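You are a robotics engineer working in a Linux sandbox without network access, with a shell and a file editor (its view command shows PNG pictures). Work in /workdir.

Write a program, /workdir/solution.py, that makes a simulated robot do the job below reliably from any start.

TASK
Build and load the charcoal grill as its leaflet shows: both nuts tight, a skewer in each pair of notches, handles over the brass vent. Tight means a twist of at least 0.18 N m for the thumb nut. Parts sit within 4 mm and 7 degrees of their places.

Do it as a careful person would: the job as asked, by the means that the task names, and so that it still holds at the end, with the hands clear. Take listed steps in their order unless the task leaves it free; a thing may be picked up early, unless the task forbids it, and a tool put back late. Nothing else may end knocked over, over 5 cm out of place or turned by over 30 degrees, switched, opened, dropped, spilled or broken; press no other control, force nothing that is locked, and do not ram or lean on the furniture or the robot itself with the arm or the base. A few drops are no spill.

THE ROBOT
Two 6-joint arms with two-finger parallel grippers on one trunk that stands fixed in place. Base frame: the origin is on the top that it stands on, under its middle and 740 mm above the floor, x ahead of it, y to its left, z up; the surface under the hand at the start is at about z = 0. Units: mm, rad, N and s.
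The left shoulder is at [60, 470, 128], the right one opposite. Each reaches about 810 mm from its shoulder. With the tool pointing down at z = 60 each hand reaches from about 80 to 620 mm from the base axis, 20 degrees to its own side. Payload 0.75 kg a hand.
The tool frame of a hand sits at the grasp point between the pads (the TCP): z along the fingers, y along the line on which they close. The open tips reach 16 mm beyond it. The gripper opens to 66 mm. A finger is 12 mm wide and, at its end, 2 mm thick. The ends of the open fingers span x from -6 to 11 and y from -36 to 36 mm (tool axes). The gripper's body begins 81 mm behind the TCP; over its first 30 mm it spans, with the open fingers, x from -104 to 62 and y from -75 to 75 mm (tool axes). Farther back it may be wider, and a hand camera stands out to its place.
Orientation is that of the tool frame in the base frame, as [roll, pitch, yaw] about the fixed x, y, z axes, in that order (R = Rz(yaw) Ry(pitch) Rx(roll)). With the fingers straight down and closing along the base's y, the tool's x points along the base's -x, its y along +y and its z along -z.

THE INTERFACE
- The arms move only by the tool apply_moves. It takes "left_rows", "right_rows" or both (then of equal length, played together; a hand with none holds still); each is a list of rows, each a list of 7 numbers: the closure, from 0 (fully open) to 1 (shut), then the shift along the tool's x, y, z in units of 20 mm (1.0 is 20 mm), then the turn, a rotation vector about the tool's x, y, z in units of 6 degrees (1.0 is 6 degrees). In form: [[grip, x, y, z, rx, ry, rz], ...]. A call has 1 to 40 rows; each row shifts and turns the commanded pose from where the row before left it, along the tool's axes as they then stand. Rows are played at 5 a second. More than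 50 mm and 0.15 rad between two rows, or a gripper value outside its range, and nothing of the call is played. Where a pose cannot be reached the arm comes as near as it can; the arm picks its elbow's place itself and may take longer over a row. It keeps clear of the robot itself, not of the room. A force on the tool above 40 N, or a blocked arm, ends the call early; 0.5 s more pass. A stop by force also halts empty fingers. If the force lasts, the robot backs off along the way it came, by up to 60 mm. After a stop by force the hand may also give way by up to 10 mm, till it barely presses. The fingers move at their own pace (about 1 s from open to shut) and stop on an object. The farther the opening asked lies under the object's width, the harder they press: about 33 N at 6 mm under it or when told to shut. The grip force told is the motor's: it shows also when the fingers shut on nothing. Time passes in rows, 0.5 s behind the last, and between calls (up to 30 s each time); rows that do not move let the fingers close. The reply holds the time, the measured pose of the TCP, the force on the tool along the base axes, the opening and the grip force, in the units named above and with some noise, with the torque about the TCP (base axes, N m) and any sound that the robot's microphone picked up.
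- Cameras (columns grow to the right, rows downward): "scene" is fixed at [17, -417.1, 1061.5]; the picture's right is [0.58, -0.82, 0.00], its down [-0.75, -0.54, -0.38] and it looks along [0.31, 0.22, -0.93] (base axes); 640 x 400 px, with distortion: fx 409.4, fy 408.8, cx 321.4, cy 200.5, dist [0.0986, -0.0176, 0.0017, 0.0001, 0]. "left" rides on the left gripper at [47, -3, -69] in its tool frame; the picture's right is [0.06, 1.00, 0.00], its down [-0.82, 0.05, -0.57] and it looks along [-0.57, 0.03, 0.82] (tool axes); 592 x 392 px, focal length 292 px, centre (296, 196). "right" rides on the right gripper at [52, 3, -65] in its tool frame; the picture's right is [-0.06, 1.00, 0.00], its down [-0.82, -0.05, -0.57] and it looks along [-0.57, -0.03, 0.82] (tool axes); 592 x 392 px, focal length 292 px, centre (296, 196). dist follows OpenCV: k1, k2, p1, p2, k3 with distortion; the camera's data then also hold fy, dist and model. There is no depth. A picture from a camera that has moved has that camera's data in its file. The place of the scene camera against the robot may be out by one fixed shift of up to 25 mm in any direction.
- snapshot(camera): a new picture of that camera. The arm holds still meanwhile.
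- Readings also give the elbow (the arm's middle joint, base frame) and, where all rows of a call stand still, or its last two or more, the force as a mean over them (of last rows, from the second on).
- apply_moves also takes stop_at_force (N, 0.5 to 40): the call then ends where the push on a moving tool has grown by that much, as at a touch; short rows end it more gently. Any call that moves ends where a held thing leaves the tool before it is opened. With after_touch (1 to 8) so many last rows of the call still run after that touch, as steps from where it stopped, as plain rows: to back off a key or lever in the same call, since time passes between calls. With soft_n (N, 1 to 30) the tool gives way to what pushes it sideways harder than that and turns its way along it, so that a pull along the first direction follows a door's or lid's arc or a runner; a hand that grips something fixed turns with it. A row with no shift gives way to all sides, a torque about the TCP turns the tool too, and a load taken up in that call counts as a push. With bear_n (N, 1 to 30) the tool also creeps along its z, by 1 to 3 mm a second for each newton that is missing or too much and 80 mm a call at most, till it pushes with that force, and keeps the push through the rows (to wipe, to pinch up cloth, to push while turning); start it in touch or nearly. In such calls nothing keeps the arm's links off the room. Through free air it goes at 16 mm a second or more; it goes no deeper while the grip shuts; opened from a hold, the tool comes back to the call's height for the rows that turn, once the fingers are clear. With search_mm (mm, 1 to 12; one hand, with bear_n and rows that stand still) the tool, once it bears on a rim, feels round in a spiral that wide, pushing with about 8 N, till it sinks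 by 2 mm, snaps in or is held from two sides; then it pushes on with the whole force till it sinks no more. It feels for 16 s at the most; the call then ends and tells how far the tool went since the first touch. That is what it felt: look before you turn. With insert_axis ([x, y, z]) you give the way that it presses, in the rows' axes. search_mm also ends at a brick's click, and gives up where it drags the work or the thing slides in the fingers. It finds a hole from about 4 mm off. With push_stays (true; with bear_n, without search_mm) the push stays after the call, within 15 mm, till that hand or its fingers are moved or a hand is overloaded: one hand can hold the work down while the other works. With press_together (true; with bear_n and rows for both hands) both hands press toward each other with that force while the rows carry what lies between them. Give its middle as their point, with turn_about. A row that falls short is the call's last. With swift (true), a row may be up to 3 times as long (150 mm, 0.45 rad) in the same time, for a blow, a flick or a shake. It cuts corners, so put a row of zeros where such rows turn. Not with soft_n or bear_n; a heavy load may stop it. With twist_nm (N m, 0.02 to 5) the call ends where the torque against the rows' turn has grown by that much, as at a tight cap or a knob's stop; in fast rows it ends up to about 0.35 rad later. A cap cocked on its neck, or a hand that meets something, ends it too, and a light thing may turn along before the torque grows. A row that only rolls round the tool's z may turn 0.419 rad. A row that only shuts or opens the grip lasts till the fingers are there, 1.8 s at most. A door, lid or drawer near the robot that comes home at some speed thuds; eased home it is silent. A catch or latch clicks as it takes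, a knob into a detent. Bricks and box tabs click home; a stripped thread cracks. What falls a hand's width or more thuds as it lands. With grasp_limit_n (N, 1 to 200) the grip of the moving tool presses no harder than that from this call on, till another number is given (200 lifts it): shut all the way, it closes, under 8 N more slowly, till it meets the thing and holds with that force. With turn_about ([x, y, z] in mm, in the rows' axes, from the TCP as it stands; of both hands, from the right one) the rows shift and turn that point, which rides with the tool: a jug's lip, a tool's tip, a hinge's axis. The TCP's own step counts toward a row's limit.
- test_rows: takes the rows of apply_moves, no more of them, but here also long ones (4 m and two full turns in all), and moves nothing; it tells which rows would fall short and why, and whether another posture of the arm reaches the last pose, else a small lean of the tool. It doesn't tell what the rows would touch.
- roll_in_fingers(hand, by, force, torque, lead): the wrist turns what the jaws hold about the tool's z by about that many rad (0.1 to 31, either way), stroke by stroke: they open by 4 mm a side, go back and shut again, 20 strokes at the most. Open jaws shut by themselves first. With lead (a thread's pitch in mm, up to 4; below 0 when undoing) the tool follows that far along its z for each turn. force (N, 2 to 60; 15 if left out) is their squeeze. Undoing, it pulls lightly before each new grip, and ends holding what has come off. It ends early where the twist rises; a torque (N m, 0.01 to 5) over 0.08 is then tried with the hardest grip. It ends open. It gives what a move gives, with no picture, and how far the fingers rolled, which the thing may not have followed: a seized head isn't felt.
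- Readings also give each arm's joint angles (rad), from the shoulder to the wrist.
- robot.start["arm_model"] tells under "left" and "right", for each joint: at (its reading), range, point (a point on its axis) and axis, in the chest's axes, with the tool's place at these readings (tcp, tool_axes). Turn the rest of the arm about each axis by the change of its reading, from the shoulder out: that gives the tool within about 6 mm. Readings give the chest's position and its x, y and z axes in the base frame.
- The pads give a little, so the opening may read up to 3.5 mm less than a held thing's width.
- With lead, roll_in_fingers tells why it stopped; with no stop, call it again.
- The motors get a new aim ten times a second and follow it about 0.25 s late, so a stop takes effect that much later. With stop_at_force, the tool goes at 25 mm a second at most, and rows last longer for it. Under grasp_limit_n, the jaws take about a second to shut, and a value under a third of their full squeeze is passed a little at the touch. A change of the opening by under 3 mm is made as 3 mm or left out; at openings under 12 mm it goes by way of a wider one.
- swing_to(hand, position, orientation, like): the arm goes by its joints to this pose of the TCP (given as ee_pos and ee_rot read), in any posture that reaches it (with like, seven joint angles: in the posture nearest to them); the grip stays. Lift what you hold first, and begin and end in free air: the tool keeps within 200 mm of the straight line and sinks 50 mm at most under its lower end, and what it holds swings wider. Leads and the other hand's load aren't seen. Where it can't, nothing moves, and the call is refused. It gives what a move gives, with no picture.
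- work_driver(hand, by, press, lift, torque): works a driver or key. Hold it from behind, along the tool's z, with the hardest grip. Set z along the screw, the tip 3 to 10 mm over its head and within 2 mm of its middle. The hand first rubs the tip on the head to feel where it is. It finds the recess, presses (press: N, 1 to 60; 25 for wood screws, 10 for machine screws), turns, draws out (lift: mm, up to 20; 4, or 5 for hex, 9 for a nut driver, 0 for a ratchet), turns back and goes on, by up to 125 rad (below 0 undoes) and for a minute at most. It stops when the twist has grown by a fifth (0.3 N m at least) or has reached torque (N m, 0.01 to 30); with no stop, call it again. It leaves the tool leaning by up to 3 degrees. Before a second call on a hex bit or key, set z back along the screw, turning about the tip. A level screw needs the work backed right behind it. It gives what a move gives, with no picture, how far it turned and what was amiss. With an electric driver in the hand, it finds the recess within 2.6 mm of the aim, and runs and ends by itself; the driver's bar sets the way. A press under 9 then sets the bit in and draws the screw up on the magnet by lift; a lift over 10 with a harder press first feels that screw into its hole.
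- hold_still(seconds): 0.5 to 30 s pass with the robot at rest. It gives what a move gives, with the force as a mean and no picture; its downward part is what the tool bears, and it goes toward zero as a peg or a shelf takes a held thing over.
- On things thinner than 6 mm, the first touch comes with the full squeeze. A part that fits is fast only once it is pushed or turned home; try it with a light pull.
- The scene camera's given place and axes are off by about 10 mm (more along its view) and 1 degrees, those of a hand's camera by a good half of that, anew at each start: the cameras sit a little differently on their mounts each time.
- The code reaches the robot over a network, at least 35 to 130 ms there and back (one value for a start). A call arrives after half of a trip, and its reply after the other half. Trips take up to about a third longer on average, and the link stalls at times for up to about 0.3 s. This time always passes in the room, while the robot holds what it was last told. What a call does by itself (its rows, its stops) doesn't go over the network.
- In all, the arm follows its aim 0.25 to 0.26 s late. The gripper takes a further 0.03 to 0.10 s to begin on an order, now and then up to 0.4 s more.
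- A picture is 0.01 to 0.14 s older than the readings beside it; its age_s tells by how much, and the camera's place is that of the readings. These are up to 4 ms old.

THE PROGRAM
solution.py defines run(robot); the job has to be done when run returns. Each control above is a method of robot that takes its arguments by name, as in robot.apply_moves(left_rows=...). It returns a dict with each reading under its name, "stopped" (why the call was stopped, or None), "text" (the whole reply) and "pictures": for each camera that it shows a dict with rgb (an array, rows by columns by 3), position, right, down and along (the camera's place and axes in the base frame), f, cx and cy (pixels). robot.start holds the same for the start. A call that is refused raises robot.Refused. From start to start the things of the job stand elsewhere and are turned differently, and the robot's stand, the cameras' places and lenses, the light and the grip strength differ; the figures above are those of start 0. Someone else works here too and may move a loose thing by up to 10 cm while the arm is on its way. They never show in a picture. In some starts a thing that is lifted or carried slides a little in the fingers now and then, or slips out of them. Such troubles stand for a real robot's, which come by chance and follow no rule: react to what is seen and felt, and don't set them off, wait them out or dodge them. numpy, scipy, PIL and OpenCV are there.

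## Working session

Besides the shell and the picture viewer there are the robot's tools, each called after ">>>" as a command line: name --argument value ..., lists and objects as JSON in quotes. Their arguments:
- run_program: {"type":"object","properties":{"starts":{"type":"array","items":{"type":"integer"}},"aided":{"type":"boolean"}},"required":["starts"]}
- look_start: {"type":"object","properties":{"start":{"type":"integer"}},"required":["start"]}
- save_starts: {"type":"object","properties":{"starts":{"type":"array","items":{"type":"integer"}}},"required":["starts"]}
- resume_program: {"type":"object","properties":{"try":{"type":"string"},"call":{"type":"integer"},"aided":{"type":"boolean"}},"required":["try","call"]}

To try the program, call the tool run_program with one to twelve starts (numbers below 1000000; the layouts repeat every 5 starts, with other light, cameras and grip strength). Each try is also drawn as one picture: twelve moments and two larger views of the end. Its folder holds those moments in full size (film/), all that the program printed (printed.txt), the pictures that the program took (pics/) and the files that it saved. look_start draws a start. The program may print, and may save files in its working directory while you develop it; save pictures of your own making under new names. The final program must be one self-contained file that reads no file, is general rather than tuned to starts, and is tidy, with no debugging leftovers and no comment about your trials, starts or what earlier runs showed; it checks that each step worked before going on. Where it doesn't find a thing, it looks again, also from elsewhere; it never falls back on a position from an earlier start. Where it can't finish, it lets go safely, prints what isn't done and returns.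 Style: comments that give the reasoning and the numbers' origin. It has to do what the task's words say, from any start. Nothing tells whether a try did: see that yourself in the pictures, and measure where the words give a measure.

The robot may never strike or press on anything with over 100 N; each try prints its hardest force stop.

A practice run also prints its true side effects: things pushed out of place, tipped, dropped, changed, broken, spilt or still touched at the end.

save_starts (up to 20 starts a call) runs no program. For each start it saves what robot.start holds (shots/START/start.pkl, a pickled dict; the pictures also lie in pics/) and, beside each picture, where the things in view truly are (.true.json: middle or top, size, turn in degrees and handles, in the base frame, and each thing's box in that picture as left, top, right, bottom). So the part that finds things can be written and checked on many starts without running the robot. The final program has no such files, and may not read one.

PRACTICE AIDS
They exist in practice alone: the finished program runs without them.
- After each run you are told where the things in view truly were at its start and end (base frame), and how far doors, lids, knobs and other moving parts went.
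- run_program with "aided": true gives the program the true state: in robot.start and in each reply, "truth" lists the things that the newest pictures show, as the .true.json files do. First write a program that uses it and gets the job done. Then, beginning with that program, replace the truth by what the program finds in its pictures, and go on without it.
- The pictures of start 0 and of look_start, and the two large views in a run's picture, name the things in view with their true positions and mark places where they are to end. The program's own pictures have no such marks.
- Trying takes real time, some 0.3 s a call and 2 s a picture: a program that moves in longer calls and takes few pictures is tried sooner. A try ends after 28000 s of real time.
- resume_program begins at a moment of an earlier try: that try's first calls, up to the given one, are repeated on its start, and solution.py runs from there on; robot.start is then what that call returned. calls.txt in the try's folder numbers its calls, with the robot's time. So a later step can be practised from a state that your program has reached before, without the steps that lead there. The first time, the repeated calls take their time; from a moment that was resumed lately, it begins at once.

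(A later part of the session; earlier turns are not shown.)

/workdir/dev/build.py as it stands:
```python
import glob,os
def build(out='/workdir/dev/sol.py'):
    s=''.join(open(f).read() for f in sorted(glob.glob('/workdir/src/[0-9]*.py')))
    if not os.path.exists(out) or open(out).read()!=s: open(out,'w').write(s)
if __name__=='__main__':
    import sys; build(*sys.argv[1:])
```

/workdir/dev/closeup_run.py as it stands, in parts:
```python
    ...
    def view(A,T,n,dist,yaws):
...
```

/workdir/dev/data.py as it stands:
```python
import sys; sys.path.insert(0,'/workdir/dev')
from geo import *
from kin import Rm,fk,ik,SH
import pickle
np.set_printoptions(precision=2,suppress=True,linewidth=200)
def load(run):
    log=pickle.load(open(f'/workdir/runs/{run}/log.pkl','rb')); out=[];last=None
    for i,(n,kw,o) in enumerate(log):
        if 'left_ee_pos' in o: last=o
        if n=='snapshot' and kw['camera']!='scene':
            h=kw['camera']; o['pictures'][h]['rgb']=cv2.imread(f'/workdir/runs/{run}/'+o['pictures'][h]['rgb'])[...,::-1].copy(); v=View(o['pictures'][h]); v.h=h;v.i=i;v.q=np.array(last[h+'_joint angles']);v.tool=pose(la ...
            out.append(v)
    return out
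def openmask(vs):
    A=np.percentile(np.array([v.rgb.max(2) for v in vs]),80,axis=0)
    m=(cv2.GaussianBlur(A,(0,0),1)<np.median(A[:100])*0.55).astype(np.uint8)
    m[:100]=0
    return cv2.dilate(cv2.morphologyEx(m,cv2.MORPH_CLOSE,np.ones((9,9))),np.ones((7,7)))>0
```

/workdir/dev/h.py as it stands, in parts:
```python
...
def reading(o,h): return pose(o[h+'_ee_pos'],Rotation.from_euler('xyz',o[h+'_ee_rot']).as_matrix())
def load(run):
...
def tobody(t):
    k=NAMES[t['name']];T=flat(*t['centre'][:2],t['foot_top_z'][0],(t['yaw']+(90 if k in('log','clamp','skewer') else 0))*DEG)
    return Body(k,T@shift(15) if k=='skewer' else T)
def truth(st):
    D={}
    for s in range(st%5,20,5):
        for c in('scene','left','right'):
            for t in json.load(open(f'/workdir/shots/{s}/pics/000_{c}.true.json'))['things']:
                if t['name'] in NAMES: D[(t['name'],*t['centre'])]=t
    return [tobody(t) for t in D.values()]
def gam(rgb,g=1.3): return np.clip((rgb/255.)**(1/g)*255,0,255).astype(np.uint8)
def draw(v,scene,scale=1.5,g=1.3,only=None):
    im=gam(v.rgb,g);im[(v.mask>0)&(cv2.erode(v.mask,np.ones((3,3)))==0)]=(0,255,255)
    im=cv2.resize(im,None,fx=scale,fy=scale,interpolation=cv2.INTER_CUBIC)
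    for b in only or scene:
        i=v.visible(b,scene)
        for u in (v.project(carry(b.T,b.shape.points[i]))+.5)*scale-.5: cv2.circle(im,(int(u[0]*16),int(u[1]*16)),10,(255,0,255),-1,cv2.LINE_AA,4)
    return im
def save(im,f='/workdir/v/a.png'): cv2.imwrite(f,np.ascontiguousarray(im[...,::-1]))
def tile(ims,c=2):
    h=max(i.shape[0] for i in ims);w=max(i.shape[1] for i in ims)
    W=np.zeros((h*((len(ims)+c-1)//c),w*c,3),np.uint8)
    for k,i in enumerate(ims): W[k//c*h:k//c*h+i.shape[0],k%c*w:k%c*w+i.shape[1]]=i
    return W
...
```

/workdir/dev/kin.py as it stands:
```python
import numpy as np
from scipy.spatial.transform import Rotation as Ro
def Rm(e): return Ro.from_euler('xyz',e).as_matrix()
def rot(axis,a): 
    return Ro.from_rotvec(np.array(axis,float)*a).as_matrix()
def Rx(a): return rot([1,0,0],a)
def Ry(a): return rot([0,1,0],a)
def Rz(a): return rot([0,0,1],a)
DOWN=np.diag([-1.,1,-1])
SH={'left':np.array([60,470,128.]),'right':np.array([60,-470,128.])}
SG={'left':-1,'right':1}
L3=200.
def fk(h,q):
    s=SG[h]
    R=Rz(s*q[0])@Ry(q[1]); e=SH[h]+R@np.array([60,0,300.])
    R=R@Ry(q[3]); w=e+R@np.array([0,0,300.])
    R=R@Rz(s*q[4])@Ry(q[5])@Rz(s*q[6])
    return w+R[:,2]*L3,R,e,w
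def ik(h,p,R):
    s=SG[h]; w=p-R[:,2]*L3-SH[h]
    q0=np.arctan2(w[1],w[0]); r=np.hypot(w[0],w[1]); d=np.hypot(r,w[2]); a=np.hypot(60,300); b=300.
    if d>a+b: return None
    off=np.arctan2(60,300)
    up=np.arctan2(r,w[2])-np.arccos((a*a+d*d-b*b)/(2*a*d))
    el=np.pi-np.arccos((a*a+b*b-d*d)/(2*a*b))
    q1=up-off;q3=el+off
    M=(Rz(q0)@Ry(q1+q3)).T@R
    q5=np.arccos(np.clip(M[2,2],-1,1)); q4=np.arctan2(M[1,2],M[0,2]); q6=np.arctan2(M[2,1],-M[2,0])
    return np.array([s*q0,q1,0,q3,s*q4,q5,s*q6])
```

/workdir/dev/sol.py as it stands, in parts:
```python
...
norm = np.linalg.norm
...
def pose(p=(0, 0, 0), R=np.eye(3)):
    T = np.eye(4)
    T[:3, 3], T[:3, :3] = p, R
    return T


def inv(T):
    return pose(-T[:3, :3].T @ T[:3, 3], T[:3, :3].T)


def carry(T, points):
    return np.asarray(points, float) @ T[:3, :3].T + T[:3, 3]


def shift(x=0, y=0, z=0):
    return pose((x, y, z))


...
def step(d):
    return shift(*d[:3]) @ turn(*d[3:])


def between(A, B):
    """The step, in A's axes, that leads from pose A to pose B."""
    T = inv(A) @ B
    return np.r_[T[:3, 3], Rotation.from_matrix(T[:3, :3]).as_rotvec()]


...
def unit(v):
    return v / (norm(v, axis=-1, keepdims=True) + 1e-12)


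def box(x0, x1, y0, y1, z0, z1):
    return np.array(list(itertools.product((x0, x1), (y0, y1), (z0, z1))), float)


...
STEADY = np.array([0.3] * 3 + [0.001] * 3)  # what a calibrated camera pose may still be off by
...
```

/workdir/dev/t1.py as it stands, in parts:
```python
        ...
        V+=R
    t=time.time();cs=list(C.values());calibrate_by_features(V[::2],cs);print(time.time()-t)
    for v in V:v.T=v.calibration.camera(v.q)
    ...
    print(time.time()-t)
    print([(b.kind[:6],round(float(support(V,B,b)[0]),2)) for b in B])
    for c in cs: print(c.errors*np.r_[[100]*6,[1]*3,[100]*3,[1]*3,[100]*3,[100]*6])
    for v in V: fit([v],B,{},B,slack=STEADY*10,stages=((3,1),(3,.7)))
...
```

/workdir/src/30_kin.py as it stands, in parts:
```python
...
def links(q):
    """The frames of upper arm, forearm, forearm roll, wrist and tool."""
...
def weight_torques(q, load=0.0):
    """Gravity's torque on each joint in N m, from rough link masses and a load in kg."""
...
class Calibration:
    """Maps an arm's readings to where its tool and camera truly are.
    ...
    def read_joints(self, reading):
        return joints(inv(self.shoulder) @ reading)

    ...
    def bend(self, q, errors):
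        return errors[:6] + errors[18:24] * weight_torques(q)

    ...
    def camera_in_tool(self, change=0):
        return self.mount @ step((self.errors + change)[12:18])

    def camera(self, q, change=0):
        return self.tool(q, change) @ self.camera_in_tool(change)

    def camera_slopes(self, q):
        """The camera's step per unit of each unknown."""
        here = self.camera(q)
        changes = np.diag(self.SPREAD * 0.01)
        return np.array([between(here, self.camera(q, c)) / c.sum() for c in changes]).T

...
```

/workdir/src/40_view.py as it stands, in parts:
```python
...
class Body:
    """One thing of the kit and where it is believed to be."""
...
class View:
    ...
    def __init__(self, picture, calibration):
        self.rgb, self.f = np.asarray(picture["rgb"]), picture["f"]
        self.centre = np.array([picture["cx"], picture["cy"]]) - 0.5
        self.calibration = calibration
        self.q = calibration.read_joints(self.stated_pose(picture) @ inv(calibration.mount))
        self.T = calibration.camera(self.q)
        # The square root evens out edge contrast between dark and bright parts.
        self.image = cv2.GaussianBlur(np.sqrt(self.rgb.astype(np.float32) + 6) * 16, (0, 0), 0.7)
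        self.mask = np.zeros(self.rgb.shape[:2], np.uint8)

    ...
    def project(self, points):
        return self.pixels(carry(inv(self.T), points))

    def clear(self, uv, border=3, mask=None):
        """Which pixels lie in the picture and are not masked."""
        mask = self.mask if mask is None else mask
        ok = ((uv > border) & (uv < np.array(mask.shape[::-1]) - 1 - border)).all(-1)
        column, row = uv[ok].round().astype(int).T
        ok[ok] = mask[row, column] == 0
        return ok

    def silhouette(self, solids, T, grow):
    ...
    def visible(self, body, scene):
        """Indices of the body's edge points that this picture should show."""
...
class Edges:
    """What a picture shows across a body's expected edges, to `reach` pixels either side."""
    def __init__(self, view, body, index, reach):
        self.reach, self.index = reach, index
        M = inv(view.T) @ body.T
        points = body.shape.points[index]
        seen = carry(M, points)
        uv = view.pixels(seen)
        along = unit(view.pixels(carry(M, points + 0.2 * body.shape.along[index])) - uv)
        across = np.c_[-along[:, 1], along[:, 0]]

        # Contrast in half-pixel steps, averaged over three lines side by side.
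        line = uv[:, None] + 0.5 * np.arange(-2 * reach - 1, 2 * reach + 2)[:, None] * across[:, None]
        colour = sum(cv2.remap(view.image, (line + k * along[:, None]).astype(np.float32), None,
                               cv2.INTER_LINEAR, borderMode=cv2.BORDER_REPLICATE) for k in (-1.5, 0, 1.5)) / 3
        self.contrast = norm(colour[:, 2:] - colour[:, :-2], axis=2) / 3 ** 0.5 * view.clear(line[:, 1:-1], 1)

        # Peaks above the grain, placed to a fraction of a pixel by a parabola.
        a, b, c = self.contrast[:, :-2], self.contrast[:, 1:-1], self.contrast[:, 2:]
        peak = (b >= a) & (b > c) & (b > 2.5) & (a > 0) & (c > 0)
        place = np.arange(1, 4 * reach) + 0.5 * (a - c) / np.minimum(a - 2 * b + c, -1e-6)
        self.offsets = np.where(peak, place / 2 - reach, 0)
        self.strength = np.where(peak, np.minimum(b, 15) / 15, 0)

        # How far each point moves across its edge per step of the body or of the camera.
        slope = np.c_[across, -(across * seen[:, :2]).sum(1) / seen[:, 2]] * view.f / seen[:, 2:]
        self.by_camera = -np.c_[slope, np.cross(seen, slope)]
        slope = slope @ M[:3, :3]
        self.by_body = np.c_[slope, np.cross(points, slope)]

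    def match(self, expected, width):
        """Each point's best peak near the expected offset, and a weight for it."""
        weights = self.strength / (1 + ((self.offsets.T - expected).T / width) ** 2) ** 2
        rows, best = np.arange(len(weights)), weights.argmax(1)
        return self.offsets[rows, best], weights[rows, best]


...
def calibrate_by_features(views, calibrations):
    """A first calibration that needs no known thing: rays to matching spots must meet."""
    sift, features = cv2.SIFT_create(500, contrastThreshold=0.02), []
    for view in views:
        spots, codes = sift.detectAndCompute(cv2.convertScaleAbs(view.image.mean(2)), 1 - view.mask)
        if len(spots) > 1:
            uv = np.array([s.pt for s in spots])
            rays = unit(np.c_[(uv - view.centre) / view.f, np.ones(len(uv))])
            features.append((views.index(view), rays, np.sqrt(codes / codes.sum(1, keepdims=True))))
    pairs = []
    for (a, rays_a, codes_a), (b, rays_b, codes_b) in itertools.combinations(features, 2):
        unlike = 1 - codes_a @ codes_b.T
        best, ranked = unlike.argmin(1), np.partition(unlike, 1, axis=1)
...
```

```bash
cat > /workdir/dev/t2.py <<'E'
from h import *
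def terms(c,q,e):
    J=c.camera_slopes(q);Jq=J[:,:6];g=weight_torques(q);qq=q+c.bend(q,c.errors);L=links(qq);cam=L[-1]@c.camera_in_tool()
    def frame(F): 
        return np.array([between(cam,F@step(d)@inv(F)@cam)/.01 for d in np.diag([.01]*3+[1e-4]*3)]).T
    return dict(Q=J[:,:18]*c.SPREAD[:18]*3,g=J[:,18:24]*.004,b=Jq*np.tanh(g/.02)*.005,c=Jq*np.tanh(g/.15)*.005,e=Jq*e*.3,s=Jq*np.sign(e)*.003,k=Jq*q*.005,h=np.c_[Jq*np.sin(q),Jq*np.cos(q)]*.005,H=np.c_[Jq*np.sin(2*q),Jq*np.cos(2*q)]*.005,
       l=np.hstack([frame(F)[:,:3] for F in L[:4]])*1.,a=np.hstack([frame(F)[:,3:] for F in L[:4]])*.4)
R={}
for st in range(20,25):
    D=pickle.load(open(f'cal{st}.pkl','rb'));log=pickle.load(open(f'/workdir/runs/009_start{st}/log.pkl','rb'))
    cm={h:[log[i-1][2]['cmd'] for i,l in enumerate(log) if l[0]=='snapshot' and l[1]['camera']==h] for h in('right','left')}
    for h in('right','left'):
        c=Calibration(shift(60,470 if h=='left' else -470,128),D['mount'][h]);c.errors=D['err'][h].copy();c.errors[18:]=0
        I=[i for i in range(len(D['h'])) if D['h'][i]==h]
        Y=[between(c.camera(D['q'][i]),D['T'][i]) for i in I];Tm=[terms(c,D['q'][i],D['q'][i]-c.read_joints(pose(*cm[h][k][1:]))) for k,i in enumerate(I)]
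        W=[np.linalg.inv(np.linalg.inv(D['H'][i]+np.diag(1/(STEADY*10)**2))*2+np.diag([.1**2]*3+[.0003**2]*3)) for i in I]
        for kind in ['Q','Qg','Qb','Qc','Qe','Qs','Qk','Qh','QH','Ql','Qa','Qgb','Qgh','Qgl','Qgla','Qgbhla']:
            A=[np.hstack([t[k] for k in kind]) for t in Tm];H=sum(a.T@w@a for a,w in zip(A,W))+np.eye(A[0].shape[1]);b=sum(a.T@w@y for a,w,y in zip(A,W,Y));cv=[]
            for a,w,y in zip(A,W,Y):
                r=y-a@np.linalg.solve(H-a.T@w@a,b-a.T@w@y);cv.append(r@w@r)
            R.setdefault(kind,[]).append(np.mean(np.minimum(cv,100)))
            if kind in sys.argv: print(st,h,np.linalg.solve(H,b)[18:])
for k,r in R.items(): print(k.ljust(8),np.array(r).round(1),round(np.mean(r),2))
E
cd /workdir/dev; python t2.py Qgb
```

```text
20 right [ 0.   -0.04 -0.17 -0.44  0.22 -0.1   0.   -0.   -0.    0.03 -0.   -0.07]
20 left [ 0.   -0.02 -0.09  0.23  0.2  -0.04  0.   -0.    0.   -0.07 -0.01  0.11]
21 right [ 0.   -0.19  0.37 -1.08 -1.18  0.1   0.   -0.   -0.    0.1   0.13 -0.14]
21 left [ 0.    0.04  0.09  0.44 -0.5  -0.05  0.    0.   -0.   -0.08  0.01  0.03]
22 right [ 0.   -0.03 -0.51 -0.09  0.84 -0.16  0.   -0.    0.    0.06  0.06 -0.  ]
22 left [ 0.   -0.04  0.28  0.35  0.08  0.1   0.    0.    0.   -0.04  0.02  0.02]
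23 right [ 0.   -0.12 -0.08 -0.68  0.14 -0.1   0.   -0.    0.   -0.04  0.01 -0.14]
23 left [ 0.    0.03  0.29  1.07 -0.12  0.05  0.   -0.    0.   -0.08  0.05  0.1 ]
24 right [ 0.   -0.11 -0.64 -0.47  0.65  0.13  0.    0.    0.    0.07  0.02  0.  ]
24 left [ 0.    0.01 -0.09 -0.14 -0.4  -0.08  0.   -0.    0.   -0.07  0.03  0.07]
Q        [13.3 11.9 31.2  9.4 17.  15.9 40.7 12.2 13.5 11.6] 17.67
Qg       [13.8 12.8 30.6  9.9 16.7 16.3 40.2 12.9 12.9 12.6] 17.87
Qb       [13.6 12.  32.1  9.5 16.7 16.3 40.9 12.4 13.8 12. ] 17.92
Qc       [13.5 12.1 32.3  9.4 16.7 16.3 40.7 12.4 14.1 11.8] 17.94
Qe       [13.7 12.1 31.1  9.7 15.9 16.4 39.5 13.  14.1 11.8] 17.73
Qs       [12.7 11.5 31.7  9.8 16.6 15.9 36.4 12.4 14.3 11.9] 17.32
Qk       [12.3 12.8 26.5  9.5 16.7 16.3 38.4 13.2 13.8 12. ] 17.15
Qh       [11.5 11.7 26.7  9.4 16.6 16.5 39.4 11.1 14.8 14.1] 17.17
QH       [12.  11.4 26.6  9.9 16.6 16.5 39.6 11.2 14.2 14.2] 17.22
Ql       [10.8 12.6 22.2  9.7 15.1 16.7 31.4 12.1 12.  10.7] 15.31
Qa       [12.8 12.4 31.6 10.2 16.2 16.9 41.6 11.8 12.9 11. ] 17.75
Qgb      [14.3 13.2 30.4  9.9 17.2 16.6 40.8 12.8 13.3 13. ] 18.15
Qgh      [11.9 12.  28.1  9.7 16.1 16.8 41.  10.8 14.7 14.4] 17.54
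Qgl      [11.2 13.2 21.3 10.6 14.8 16.8 30.5 12.7 11.5 11.7] 15.42
Qgla     [11.2 12.9 22.1 12.1 13.7 17.8 32.9 11.2 11.9 10.2] 15.61
Qgbhla   [10.8 13.4 24.5 12.  15.  20.  35.3  9.6 14.5 11.6] 16.68
```

```bash
cat > /workdir/dev/t3.py <<'E'
from h import *
from data import openmask
for s in range(20):
    print([ (j['f'],j['cx'],j['cy'],j.get('dist')) for c in('left','right') for j in [json.load(open(f'/workdir/shots/{s}/pics/000_{c}.json'))]],end='')
ims=[]
for st in (20,21,23,24):
    vs,C,log=load(f'009_start{st}');V=[];D=pickle.load(open(f'cal{st}.pkl','rb'))
    for h,n in(('right',28),('left',26)):
        R=[v for v in vs if v.h==h][:n];m=openmask(R).astype(np.uint8);C[h].errors=D['err'][h]
        for v in R: v.mask=m
        V+=R
    B=[]
    for k,T in D['B']:
        if all(norm(b.T[:3,3]-T[:3,3])>10 for b in B):B.append(Body(k,T))
    for v,T in zip(V,D['T']): v.T=T
    for h in C:
        H=np.zeros((5,5));g=np.zeros(5);rs=[]
        for v in V:
            if v.h!=h: continue
            A=np.diag([0]*5+list(1/(STEADY*10)**2));bb=np.zeros(11)
            for b in B:
                i=v.visible(b,B)
                if not len(i): continue
                e=Edges(v,b,i,3);o,w=e.match(0,.7);seen=carry(inv(v.T)@b.T,b.shape.points[i]);n=unit(-e.by_camera[:,:2]);xy=seen[:,:2]/seen[:,2:];rs+=list(o[w>.1])
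                J=np.c_[n*xy,n,(n*xy).sum(1)*(xy**2).sum(1)*v.f*.01,e.by_camera];A+=J.T*w@J;bb+=J.T@(w*o)
            K=A[:5,5:]@np.linalg.inv(A[5:,5:]);H+=A[:5,:5]-K@A[5:,:5];g+=bb[:5]-K@bb[5:]
        print(st,h,np.linalg.solve(H,g),np.sqrt(np.diag(np.linalg.inv(H))),np.std(rs))
    ims.append(draw(V[12],B,1.6))
save(tile(ims,2))
E
cd /workdir/dev; python t3.py
```

```text
[(291.5, 296.0, 196.0, None), (291.5, 296.0, 196.0, None)][(291.5, 296.0, 196.0, None), (291.5, 296.0, 196.0, None)][(291.5, 296.0, 196.0, None), (291.5, 296.0, 196.0, None)][(291.5, 296.0, 196.0, None), (291.5, 296.0, 196.0, None)][(291.5, 296.0, 196.0, None), (291.5, 296.0, 196.0, None)][(291.5, 296.0, 196.0, None), (291.5, 296.0, 196.0, None)][(291.5, 296.0, 196.0, None), (291.5, 296.0, 196.0, None)][(291.5, 296.0, 196.0, None), (291.5, 296.0, 196.0, None)][(291.5, 296.0, 196.0, None), (291.5, 296.0, 196.0, None)][(291.5, 296.0, 196.0, None), (291.5, 296.0, 196.0, None)][(291.5, 296.0, 196.0, None), (291.5, 296.0, 196.0, None)][(291.5, 296.0, 196.0, None), (291.5, 296.0, 196.0, None)][(291.5, 296.0, 196.0, None), (291.5, 296.0, 196.0, None)][(291.5, 296.0, 196.0, None), (291.5, 296.0, 196.0, None)][(291.5, 296.0, 196.0, None), (291.5, 296.0, 196.0, None)][(291.5, 296.0, 196.0, None), (291.5, 296.0, 196.0, None)][(291.5, 296.0, 196.0, None), (291.5, 296.0, 196.0, None)][(291.5, 296.0, 196.0, None), (291.5, 296.0, 196.0, None)][(291.5, 296.0, 196.0, None), (291.5, 296.0, 196.0, None)][(291.5, 296.0, 196.0, None), (291.5, 296.0, 196.0, None)]20 right [ 0.09 -0.04 -0.07  0.46 -0.04] [0.18 0.19 0.09 0.19 0.03] 0.41454032582152306
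20 left [ 0.31 -0.02 -0.13  0.72  0.  ] [0.19 0.18 0.1  0.22 0.04] 0.4089947323364915
21 right [ 0.13 -0.1  -0.19  0.44  0.01] [0.18 0.19 0.1  0.2  0.04] 0.415808660431146
21 left [ 0.14 -0.05 -0.04  0.29  0.  ] [0.17 0.16 0.09 0.21 0.03] 0.4103065001427655
23 right [ 0.25  0.11 -0.01  0.56  0.01] [0.23 0.24 0.12 0.25 0.04] 0.45000850445258367
23 left [0.43 0.14 0.   0.64 0.  ] [0.16 0.16 0.08 0.2  0.03] 0.38058712804627004
24 right [ 0.14 -0.   -0.05  0.45 -0.02] [0.18 0.19 0.09 0.2  0.03] 0.40081327697626984
24 left [ 0.31 -0.1  -0.02  0.62  0.02] [0.16 0.15 0.08 0.19 0.03] 0.381145872038132
```

View /workdir/v/a.png

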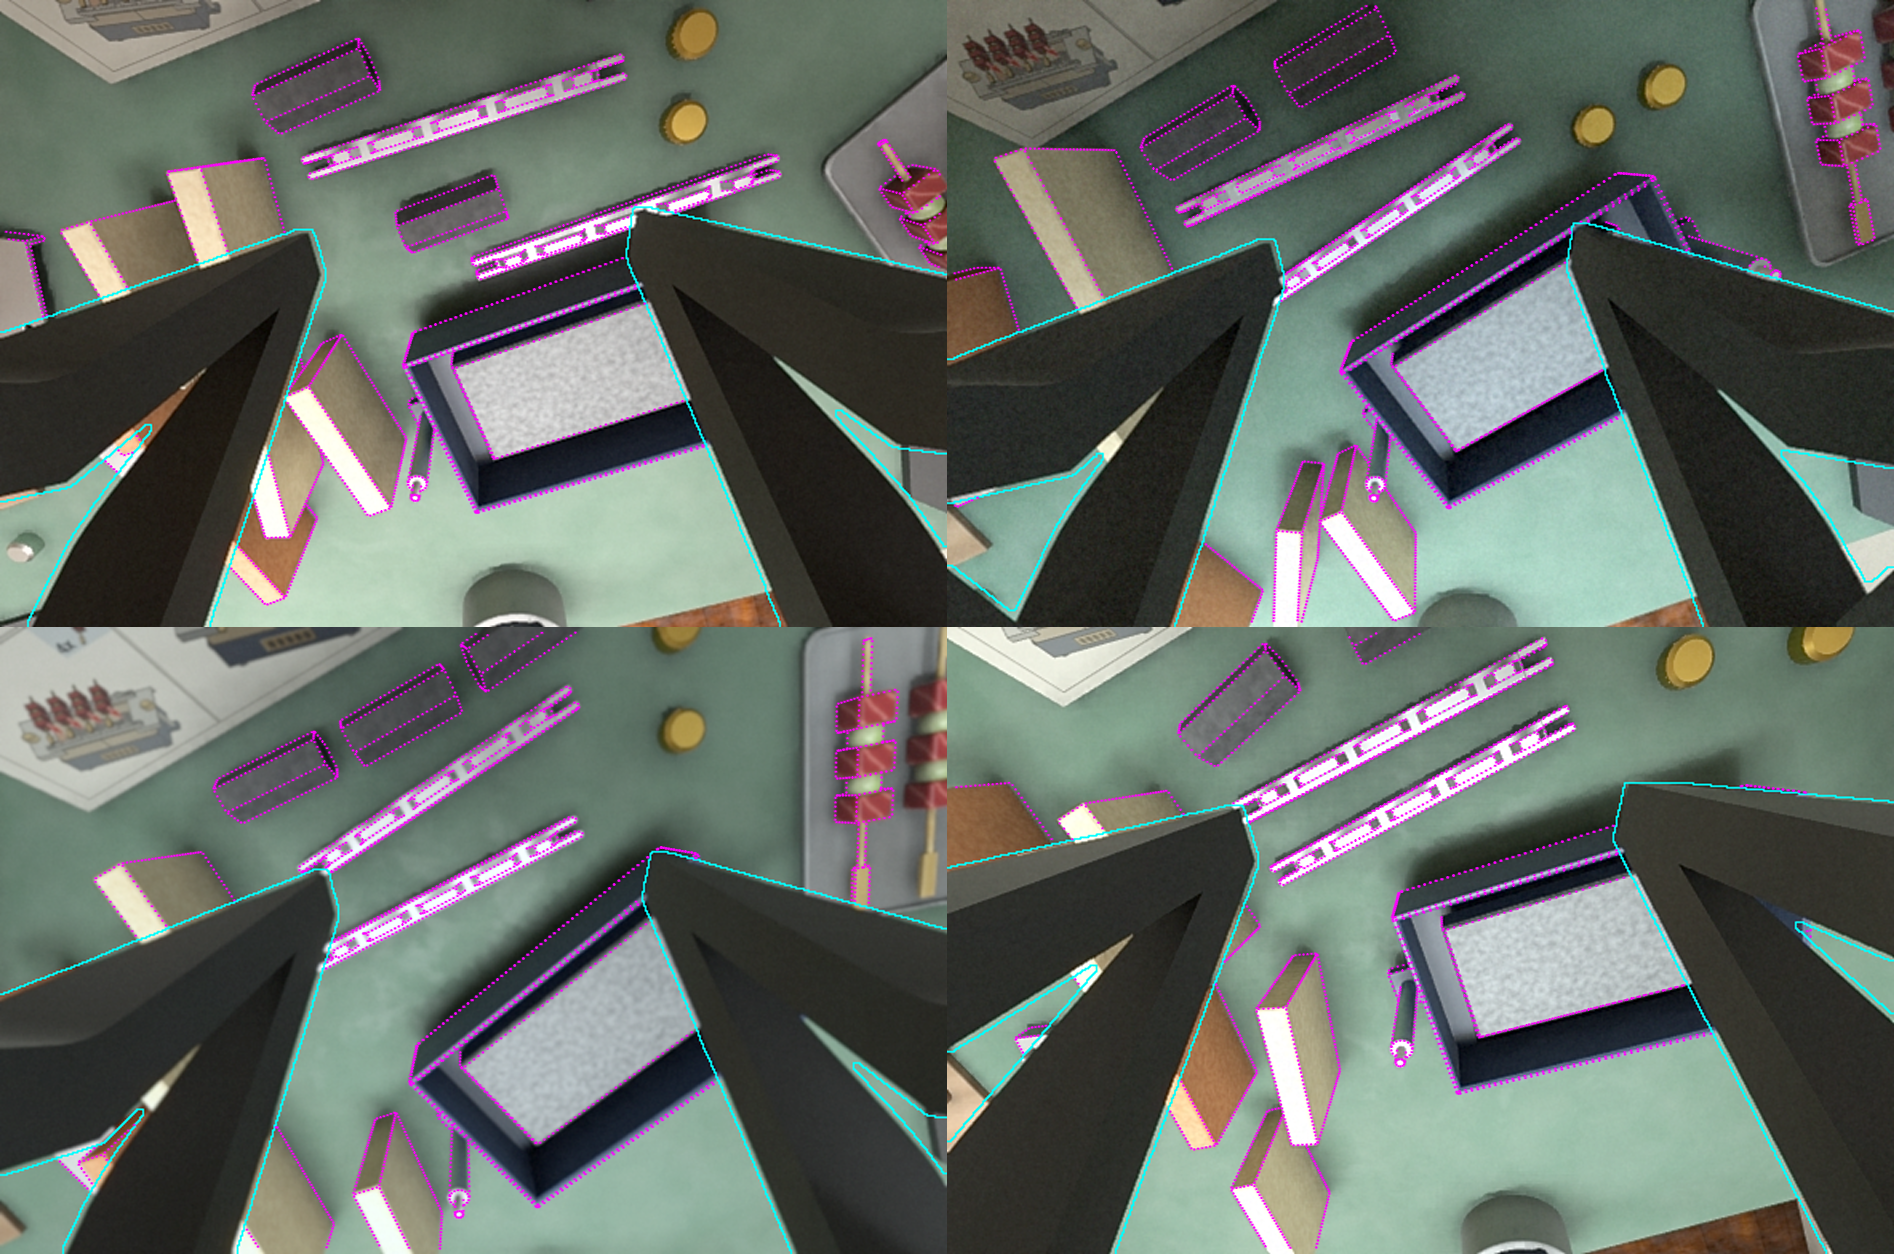

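```bash
cd /workdir && python - <<'E'
s=open('src/40_view.py').read()
s=s.replace('''        self.centre = np.array([picture["cx"], picture["cy"]]) - 0.5
''','''        self.centre = np.array([picture["cx"] - 0.5, picture["cy"]])  # in array indices
''')
s=s.replace('''        # The square root evens out edge contrast between dark and bright parts.
        self.image = cv2.GaussianBlur(np.sqrt(self.rgb.astype(np.float32) + 6) * 16, (0, 0), 0.7)
''','''        self.image = cv2.GaussianBlur(self.rgb.astype(np.float32), (0, 0), 0.7)
''')
a=s.index("        self.contrast = norm(");b=s.index("        # How far each point moves")
s=s[:a]+'''        change = norm(colour[:, 2:] - colour[:, :-2], axis=2) * view.clear(line[:, 1:-1], 1)
        # Dividing by the root of the brightness evens out dark and bright parts.
        self.contrast = 4.6 * change / np.sqrt(colour[:, 1:-1].mean(2) + 6)

        # Peaks above the grain, placed to a fraction of a pixel by a parabola.
        a, b, c = change[:, :-2], change[:, 1:-1], change[:, 2:]
        peak = (b >= a) & (b > c) & (a > 0) & (c > 0) & (self.contrast[:, 1:-1] > 2.5)
        place = np.arange(1, 4 * reach) + 0.5 * (a - c) / np.minimum(a - 2 * b + c, -1e-6)
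        self.offsets = np.where(peak, place / 2 - reach, 0)
        self.strength = peak * np.minimum(self.contrast[:, 1:-1] / 15, 1)

'''+s[b:]
s=s.replace("cv2.convertScaleAbs(view.image.mean(2))","cv2.convertScaleAbs(16 * np.sqrt(view.image.mean(2)))")
open('src/40_view.py','w').write(s)
s=open('dev/h.py').read()
s=s.replace("    return [tobody(t) for t in D.values()]","""    B=[]
    for b in map(tobody,D.values()):
        if all(norm(b.T[:3,3]-o.T[:3,3])>10 for o in B):B.append(b)
    return B""")
open('dev/h.py','w').write(s)
s=open('dev/t1.py').read()
s=s.replace("B[:7]","B[:3]").replace("    print([(b.kind","    0 and print([(b.kind").replace("print(time.time()-t)","pass").replace("m=openmask(R).astype(np.uint8)","m=cv2.dilate(openmask(R).astype(np.uint8),np.ones((5,5)))").replace("    for c in cs: print","    for c in []: print")
open('dev/t1.py','w').write(s)
E
cd dev; python build.py; (python t1.py 20 21 22 > o1.txt 2>&1 &  python t1.py 23 24 > o2.txt 2>&1; wait); cat o1.txt o2.txt; python t2.py Ql
```

```text
[ 5.55 -0.49 -0.77]
[0.33 0.35 0.23 0.06 0.05 0.04] [0.9  1.24 0.52 0.19 0.17 0.09]
[ 0.47 -2.   -1.92]
[0.35 0.29 0.24 0.05 0.05 0.04] [0.7  0.9  0.53 0.13 0.13 0.09]
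[-2.77 -1.32 -2.85]
[0.33 0.35 0.22 0.06 0.05 0.04] [0.84 1.   0.5  0.19 0.12 0.12]
[ 4.49 -2.67 -2.51]
[0.29 0.43 0.26 0.05 0.06 0.06] [0.91 1.13 0.75 0.16 0.19 0.15]
[ 2.37  1.34 -1.63]
[0.31 0.35 0.21 0.05 0.05 0.04] [0.82 1.03 0.59 0.16 0.15 0.1 ]
20 right [ 0.03 -0.49  0.13  0.32 -0.49  0.39  0.09  0.04  0.39 -0.06  0.04  0.  ]
20 left [ 0.03 -0.56  0.18 -0.29 -0.56  0.16 -0.55  0.44  0.16  0.16  0.44  0.  ]
21 right [ 0.17 -0.42  0.84 -0.58 -0.42  0.55  0.24 -0.13  0.55  0.33 -0.13  0.  ]
21 left [ 0.06 -0.03  0.3  -0.3  -0.03 -0.08 -0.34  0.1  -0.08 -0.05  0.1  -0.  ]
22 right [ 0.09 -0.44  0.44 -0.97 -0.44  0.28  0.84 -0.    0.28  0.19 -0.   -0.  ]
22 left [ 0.   -0.25  0.03  0.12 -0.25  0.17 -0.35  0.15  0.17  0.4   0.15 -0.  ]
23 right [ 0.07 -0.76  0.37  0.04 -0.76  0.48 -0.17 -0.31  0.48  0.58 -0.31  0.  ]
23 left [ 0.09 -0.13  0.44 -0.71 -0.13  0.15 -0.14  0.26  0.15  0.47  0.26 -0.  ]
24 right [-0.02 -0.09 -0.1  -0.75 -0.09  0.47  0.71 -0.21  0.47 -0.44 -0.21 -0.  ]
24 left [ 0.04  0.34  0.2  -0.21  0.34 -0.01  0.28  0.28 -0.01 -0.39  0.28  0.  ]
Q        [11.8 15.5 17.9  7.5 16.7 13.  34.4 10.7 15.5 16. ] 15.9
Qg       [12.2 16.1 16.4  8.1 16.3 13.4 35.5 11.6 16.  17. ] 16.27
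Qb       [12.1 16.  18.   7.8 16.6 13.2 35.4 11.1 16.5 16.7] 16.35
Qc       [11.9 15.9 18.5  7.7 16.7 13.3 35.2 11.2 16.2 16.3] 16.3
Qe       [12.  16.  16.5  7.9 15.  13.5 34.9 11.5 16.9 17.3] 16.15
Qs       [10.8 15.4 17.6  7.8 15.3 13.5 31.  11.2 17.7 17.3] 15.75
Qk       [10.6 16.4 14.2  7.8 15.5 13.1 33.7 11.4 17.9 16.8] 15.72
Qh       [ 9.8 16.4 14.7  8.2 15.4 13.  32.6  9.4 21.  18.9] 15.95
QH       [10.7 16.6 15.   8.8 15.4 13.7 32.5  9.5 21.5 18.8] 16.25
Ql       [ 9.2 15.7 13.   7.6 14.2 13.5 27.3 10.7 17.1 15.1] 14.35
Qa       [11.6 15.7 18.1  8.6 15.6 13.9 36.8 10.4 16.6 17.5] 16.49
Qgb      [12.7 16.8 16.   8.1 16.8 13.7 36.7 11.7 17.2 17.6] 16.74
Qgh      [10.2 16.8 15.4  8.6 15.4 13.3 34.6  9.2 21.1 20.1] 16.46
Qgl      [ 9.4 16.1 12.3  8.4 13.9 13.8 26.7 11.4 17.1 15.8] 14.5
Qgla     [ 9.6 15.9 12.8  9.7 13.  14.7 30.3  9.9 18.6 16.1] 15.05
Qgbhla   [ 9.6 17.9 15.  10.  14.4 15.9 31.   8.  24.2 19.4] 16.54
```

```bash
cat > /workdir/dev/t4.py <<'E'
from h import *
from scipy.optimize import least_squares
import copy
out=[]
for st in range(20,25):
    vs,C,log=load(f'009_start{st}');D=pickle.load(open(f'cal{st}.pkl','rb'))
    for h,n in(('right',28),('left',26)):
        R=[v for v in vs if v.h==h];C[h].errors=D['err'][h];v=copy.copy(R[0]);v.rgb=np.median([u.rgb for u in R[:n]],0).astype(np.uint8);v.image=cv2.GaussianBlur(v.rgb.astype(np.float32),(0,0),.7);v.opening=np.mean([u.opening for u in R[:n]])
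        out.append([v]+R[n+1:n+5])
        for v in out[-1]: v.T=C[h].camera_in_tool();del v.image
        print([round(v.opening,1) for v in out[-1]],v.T[:3,3])
pickle.dump(out,open('fing.pkl','wb'))
def grid(v,plane,a0,a1,b0,b1,c=0,s=5,tick=10):
    ax={'xy':(0,1,2),'xz':(0,2,1),'yz':(1,2,0)}[plane]
    A,B=np.meshgrid(np.arange(a0,a1,1/s),np.arange(b1,b0,-1/s));P=np.zeros(A.shape+(3,));P[...,ax[0]]=A;P[...,ax[1]]=B;P[...,ax[2]]=c
    im=cv2.remap(gam(v.rgb,2),v.project(P).astype(np.float32),None,cv2.INTER_CUBIC)
    for x in np.arange(np.ceil(a0/tick)*tick,a1,tick):
        for y in np.arange(np.ceil(b0/tick)*tick,b1,tick): cv2.circle(im,(int((x-a0)*s),int((b1-y)*s)),1,(255,0,255),-1)
        cv2.putText(im,str(int(x)),(int((x-a0)*s)-8,12),0,.4,(255,255,0))
    for y in np.arange(np.ceil(b0/tick)*tick,b1,tick): cv2.putText(im,str(int(y)),(0,int((b1-y)*s)+4),0,.4,(255,255,0))
    return im
save(tile([grid(out[k][0],'xz',-25,25,-35,25,s*33) for s in(1,-1) for k in(0,1,2,5,8,9)]+[cv2.resize(gam(v.rgb,2),(250,166)) for v in out[1]],6))
E
cd /workdir/dev; python t4.py
```

```text
[np.float64(65.9), 49.9, 33.0, 17.9, 6.1] [ 46.96   2.72 -71.48]
[np.float64(65.9), 49.9, 33.0, 17.9, 6.1] [ 43.16   4.01 -70.98]
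[np.float64(66.0), 50.0, 33.0, 18.0, 6.0] [ 52.72   2.61 -76.16]
[np.float64(66.0), 50.0, 33.0, 18.0, 6.0] [ 48.46  -2.15 -68.73]
[np.float64(66.1), 50.2, 33.1, 17.9, 6.1] [ 51.27   2.15 -75.54]
[np.float64(66.1), 50.2, 33.1, 17.9, 6.1] [ 55.14  -3.07 -77.91]
[np.float64(66.0), 50.0, 33.0, 18.0, 6.0] [ 50.02   0.04 -68.94]
[np.float64(66.0), 50.0, 33.0, 18.0, 6.0] [ 53.91  -2.04 -70.25]
[np.float64(66.0), 49.9, 33.1, 18.0, 6.0] [ 34.88  -0.75 -62.21]
[np.float64(66.0), 49.9, 33.1, 18.0, 6.0] [ 43.7   -0.15 -58.09]
```

View /workdir/v/a.png

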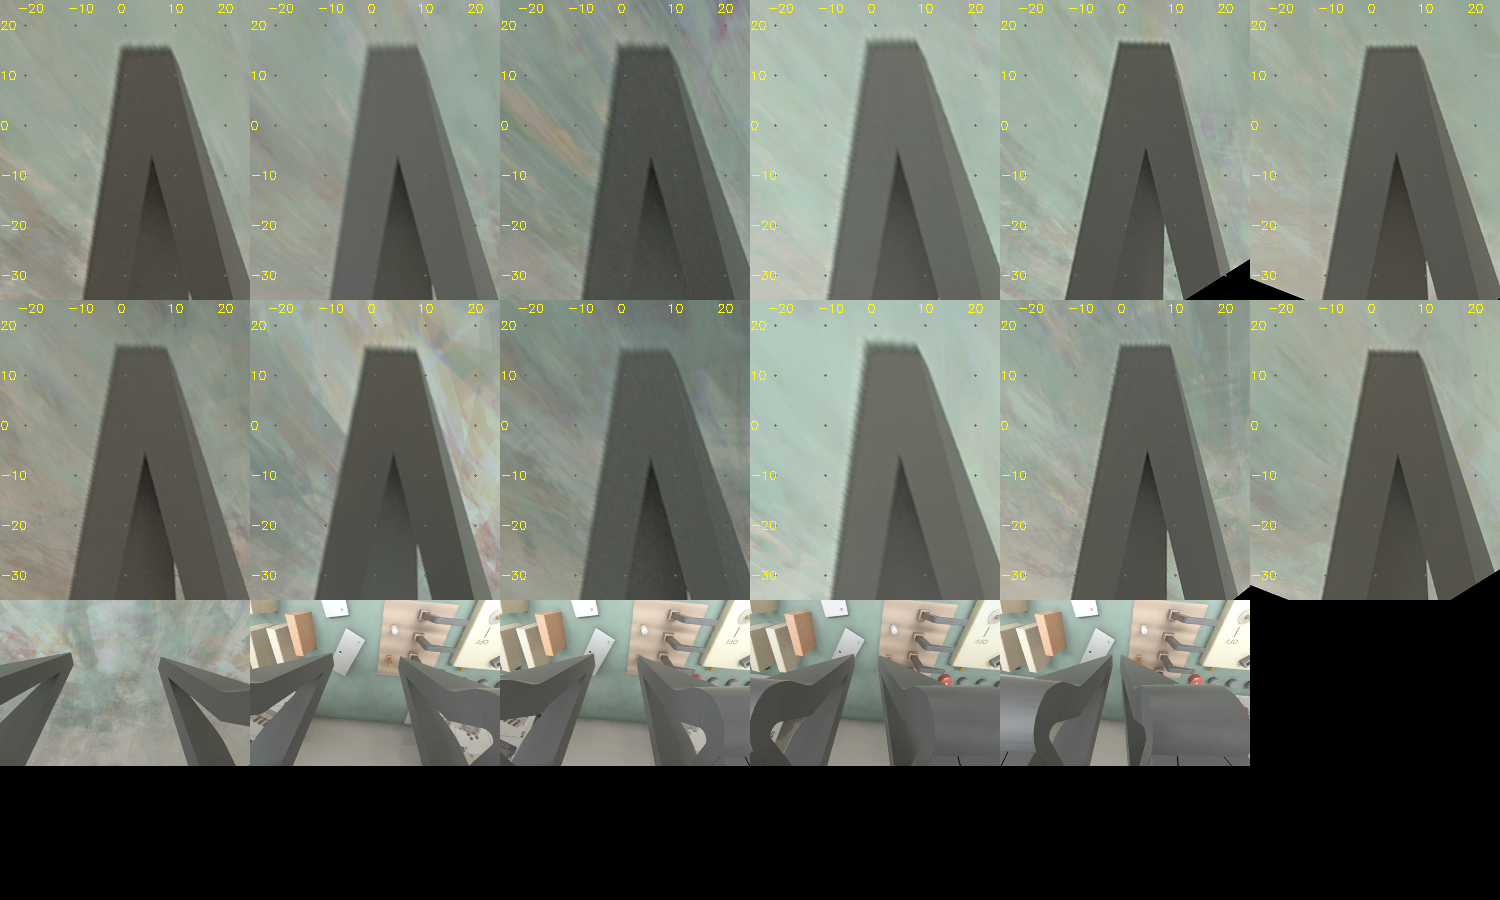

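```bash
cat > /workdir/dev/t5.py <<'E'
from h import *
from scipy.optimize import minimize
V=sum(pickle.load(open('fing.pkl','rb')),[])
for v in V:
    r=cv2.GaussianBlur(v.rgb.astype(np.float32),(0,0),1)+8;ref=np.median(r[:100].reshape(-1,3),0).mean()
    green=np.log(r[...,1]**2/r[...,0]/r[...,2]);v.fg=((r.mean(2)<.62*ref)&(green<.2))
    v.fg=v.fg[::2,::2];v.mask=v.mask[::2,::2].copy();v.f/=2;v.centre=v.centre/2
def sol_(p,o):
    S=[]
    for s in(-1,1):
        a=np.array([[-1.5,0,16],[8.5,0,16],[-1.5,1.5,16],[8.5,1.5,16],[p[0],p[1],-60],[p[2],p[1],-60],[p[3],p[4],-60],[p[0],p[4],-60]])
        b=box(p[5]-25,p[5],p[6],45,-75,p[7])
        S+=[(x+[0,o/2,0])*[1,s,1] for x in(a,b)]
    return S
def cost(p):
    c=0
    for v in V:
        m=v.silhouette(sol_(p,v.opening),np.eye(4),0)>0;c+=(v.fg&~m).sum()*2+(m&~v.fg).sum()*.7
    return c/1e3+.003*((p-p0)**2).sum()
p0=np.array([-20,5,26,26,32,30,8,-45.]);r=minimize(cost,p0,method='Nelder-Mead',options=dict(maxfev=500,initial_simplex=np.vstack([p0,p0+np.eye(8)*3])));print(r.x,r.fun,cost(p0))
ims=[]
for v in V[5:10]+V[25:30]+V[40:45]:
    v.rgb=v.rgb[::2,::2];v.mask=v.silhouette(sol_(r.x,v.opening),np.eye(4),0);ims.append(draw(v,[],1,2))
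save(tile(ims,5))
E
cat > /workdir/dev/t6.py <<'E'
from h import *
for st in range(20,25):
  log=pickle.load(open(f'/workdir/runs/009_start{st}/log.pkl','rb'))
  for h in('right','left'):
    c=Calibration(shift(60,470 if h=='left' else -470,128),np.eye(4))
    L=[o for n,kw,o in log if 'cmd' in o and o['cmd'][0]==h]
    Q=np.array([c.read_joints(reading(o,h)) for o in L]);Cm=np.array([c.read_joints(pose(*o['cmd'][1:])) for o in L]);G=np.array([weight_torques(q) for q in Q])[1:]
    d=np.diff(Q,axis=0);E=(Cm-Q)[1:]*1e3;s=f'{st}{h[0]} '
    for j in range(6):
        k=np.abs(d[:,j])>.004;sg=np.sign(d[k,j]);A=np.c_[sg,G[k,j],sg*np.abs(G[k,j]),np.ones(k.sum())];x=np.linalg.solve(A.T@A+np.diag([0,.01,.1,.01]),A.T@E[k,j]);s+=f'|{x[0]:4.1f} {x[1]:5.1f} {x[2]:4.1f} {x[3]:4.1f} ±{np.std(E[k,j]-A@x):.1f}'
    print(s)
E
cd /workdir/dev; python t5.py & python t6.py; wait
```

```text
20r | 1.9   0.0  0.0 -3.4 ±2.8| 6.2  -4.4  0.8 17.5 ±6.3|14.5  -6.7 -2.5 24.2 ±5.8| 2.0  26.2  6.8  5.0 ±5.8| 3.4  -3.9  3.2 -3.8 ±4.9| 2.8  20.6 -1.0 -3.2 ±3.7
20l | 0.4   0.0  0.0 -1.6 ±3.7| 1.9  -2.4  1.5 12.0 ±3.6|31.2   2.7 -6.8 -15.4 ±6.3| 2.2  20.3  6.0  3.8 ±6.2| 3.7  -5.0 -3.6  2.4 ±4.0| 2.6  83.5 -2.0 -4.6 ±3.9
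21r | 1.9   0.0  0.0  1.4 ±4.5| 5.1  -2.7  1.3 11.4 ±3.8| 6.1  -9.4  0.1 31.1 ±6.9| 2.0  23.4  4.5 -3.2 ±5.4| 2.5   3.9  4.6 -2.2 ±3.5| 2.0  49.8 -0.6 -0.1 ±5.1
21l | 0.8   0.0  0.0 -1.8 ±4.8| 5.6  -2.8  1.1 14.7 ±4.4|20.5  23.1 -4.2 -85.8 ±7.5| 1.3  19.3  2.2  1.7 ±7.1| 2.6 -13.2 -1.2  1.8 ±4.7| 2.9  72.5 -0.8 -3.3 ±5.1
22r | 1.4   0.0  0.0 -1.6 ±2.9| 4.9  -3.9  1.2 13.0 ±3.4|-10.8   0.9  4.7 -0.2 ±6.1| 2.5  23.8  6.9  0.5 ±4.8| 3.0  -8.6 -3.5 -4.3 ±4.0| 2.5  19.2 -2.2 -1.1 ±3.1
22l |-0.2   0.0  0.0 -3.1 ±4.7| 1.8  -2.1  1.6 12.2 ±3.5|23.8   4.3 -5.5 -23.5 ±5.3| 1.3  14.4  4.2  5.2 ±6.4| 2.6   0.3  7.5  3.1 ±4.4| 2.8  69.0  1.5 -4.4 ±5.7
23r | 1.1   0.0  0.0 -2.3 ±3.5| 3.2  -3.7  1.5 16.5 ±3.0|-8.4   3.1  4.3 -12.1 ±3.9| 1.5  26.0  4.2  2.1 ±5.4| 3.0  -3.2 -2.0 -1.8 ±3.8| 3.1  48.0  2.7 -1.8 ±3.5
23l | 0.2   0.0  0.0 -0.2 ±4.7| 3.2  -2.6  1.4 14.2 ±3.2|46.0   9.8 -11.1 -40.8 ±5.9| 1.8  25.9  6.4  1.1 ±6.8| 2.5  -7.5  4.2  2.8 ±4.3| 2.9  80.3  1.4 -1.8 ±5.2
24r | 2.4   0.0  0.0 -3.1 ±3.5| 9.3  -3.5  0.4 16.1 ±5.3| 8.2   0.6 -0.3 -4.9 ±4.6| 2.2  28.1  5.0  2.6 ±6.0| 4.3  -1.1 -4.3 -0.7 ±4.2| 2.3  37.7  1.5 -2.7 ±4.2
24l |-0.3   0.0  0.0 -2.5 ±5.4| 1.2  -1.6  1.9 10.2 ±3.2|30.3   3.8 -6.4 -24.8 ±7.1| 0.1  22.3  6.1  5.6 ±7.5| 3.4  -1.7  7.1  6.1 ±5.0| 3.2 146.2 -0.7 -5.6 ±6.6
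[-23.03   4.88  28.85  24.29  33.51  25.57  11.63 -44.14] 325.4923039053705 348.4378
```

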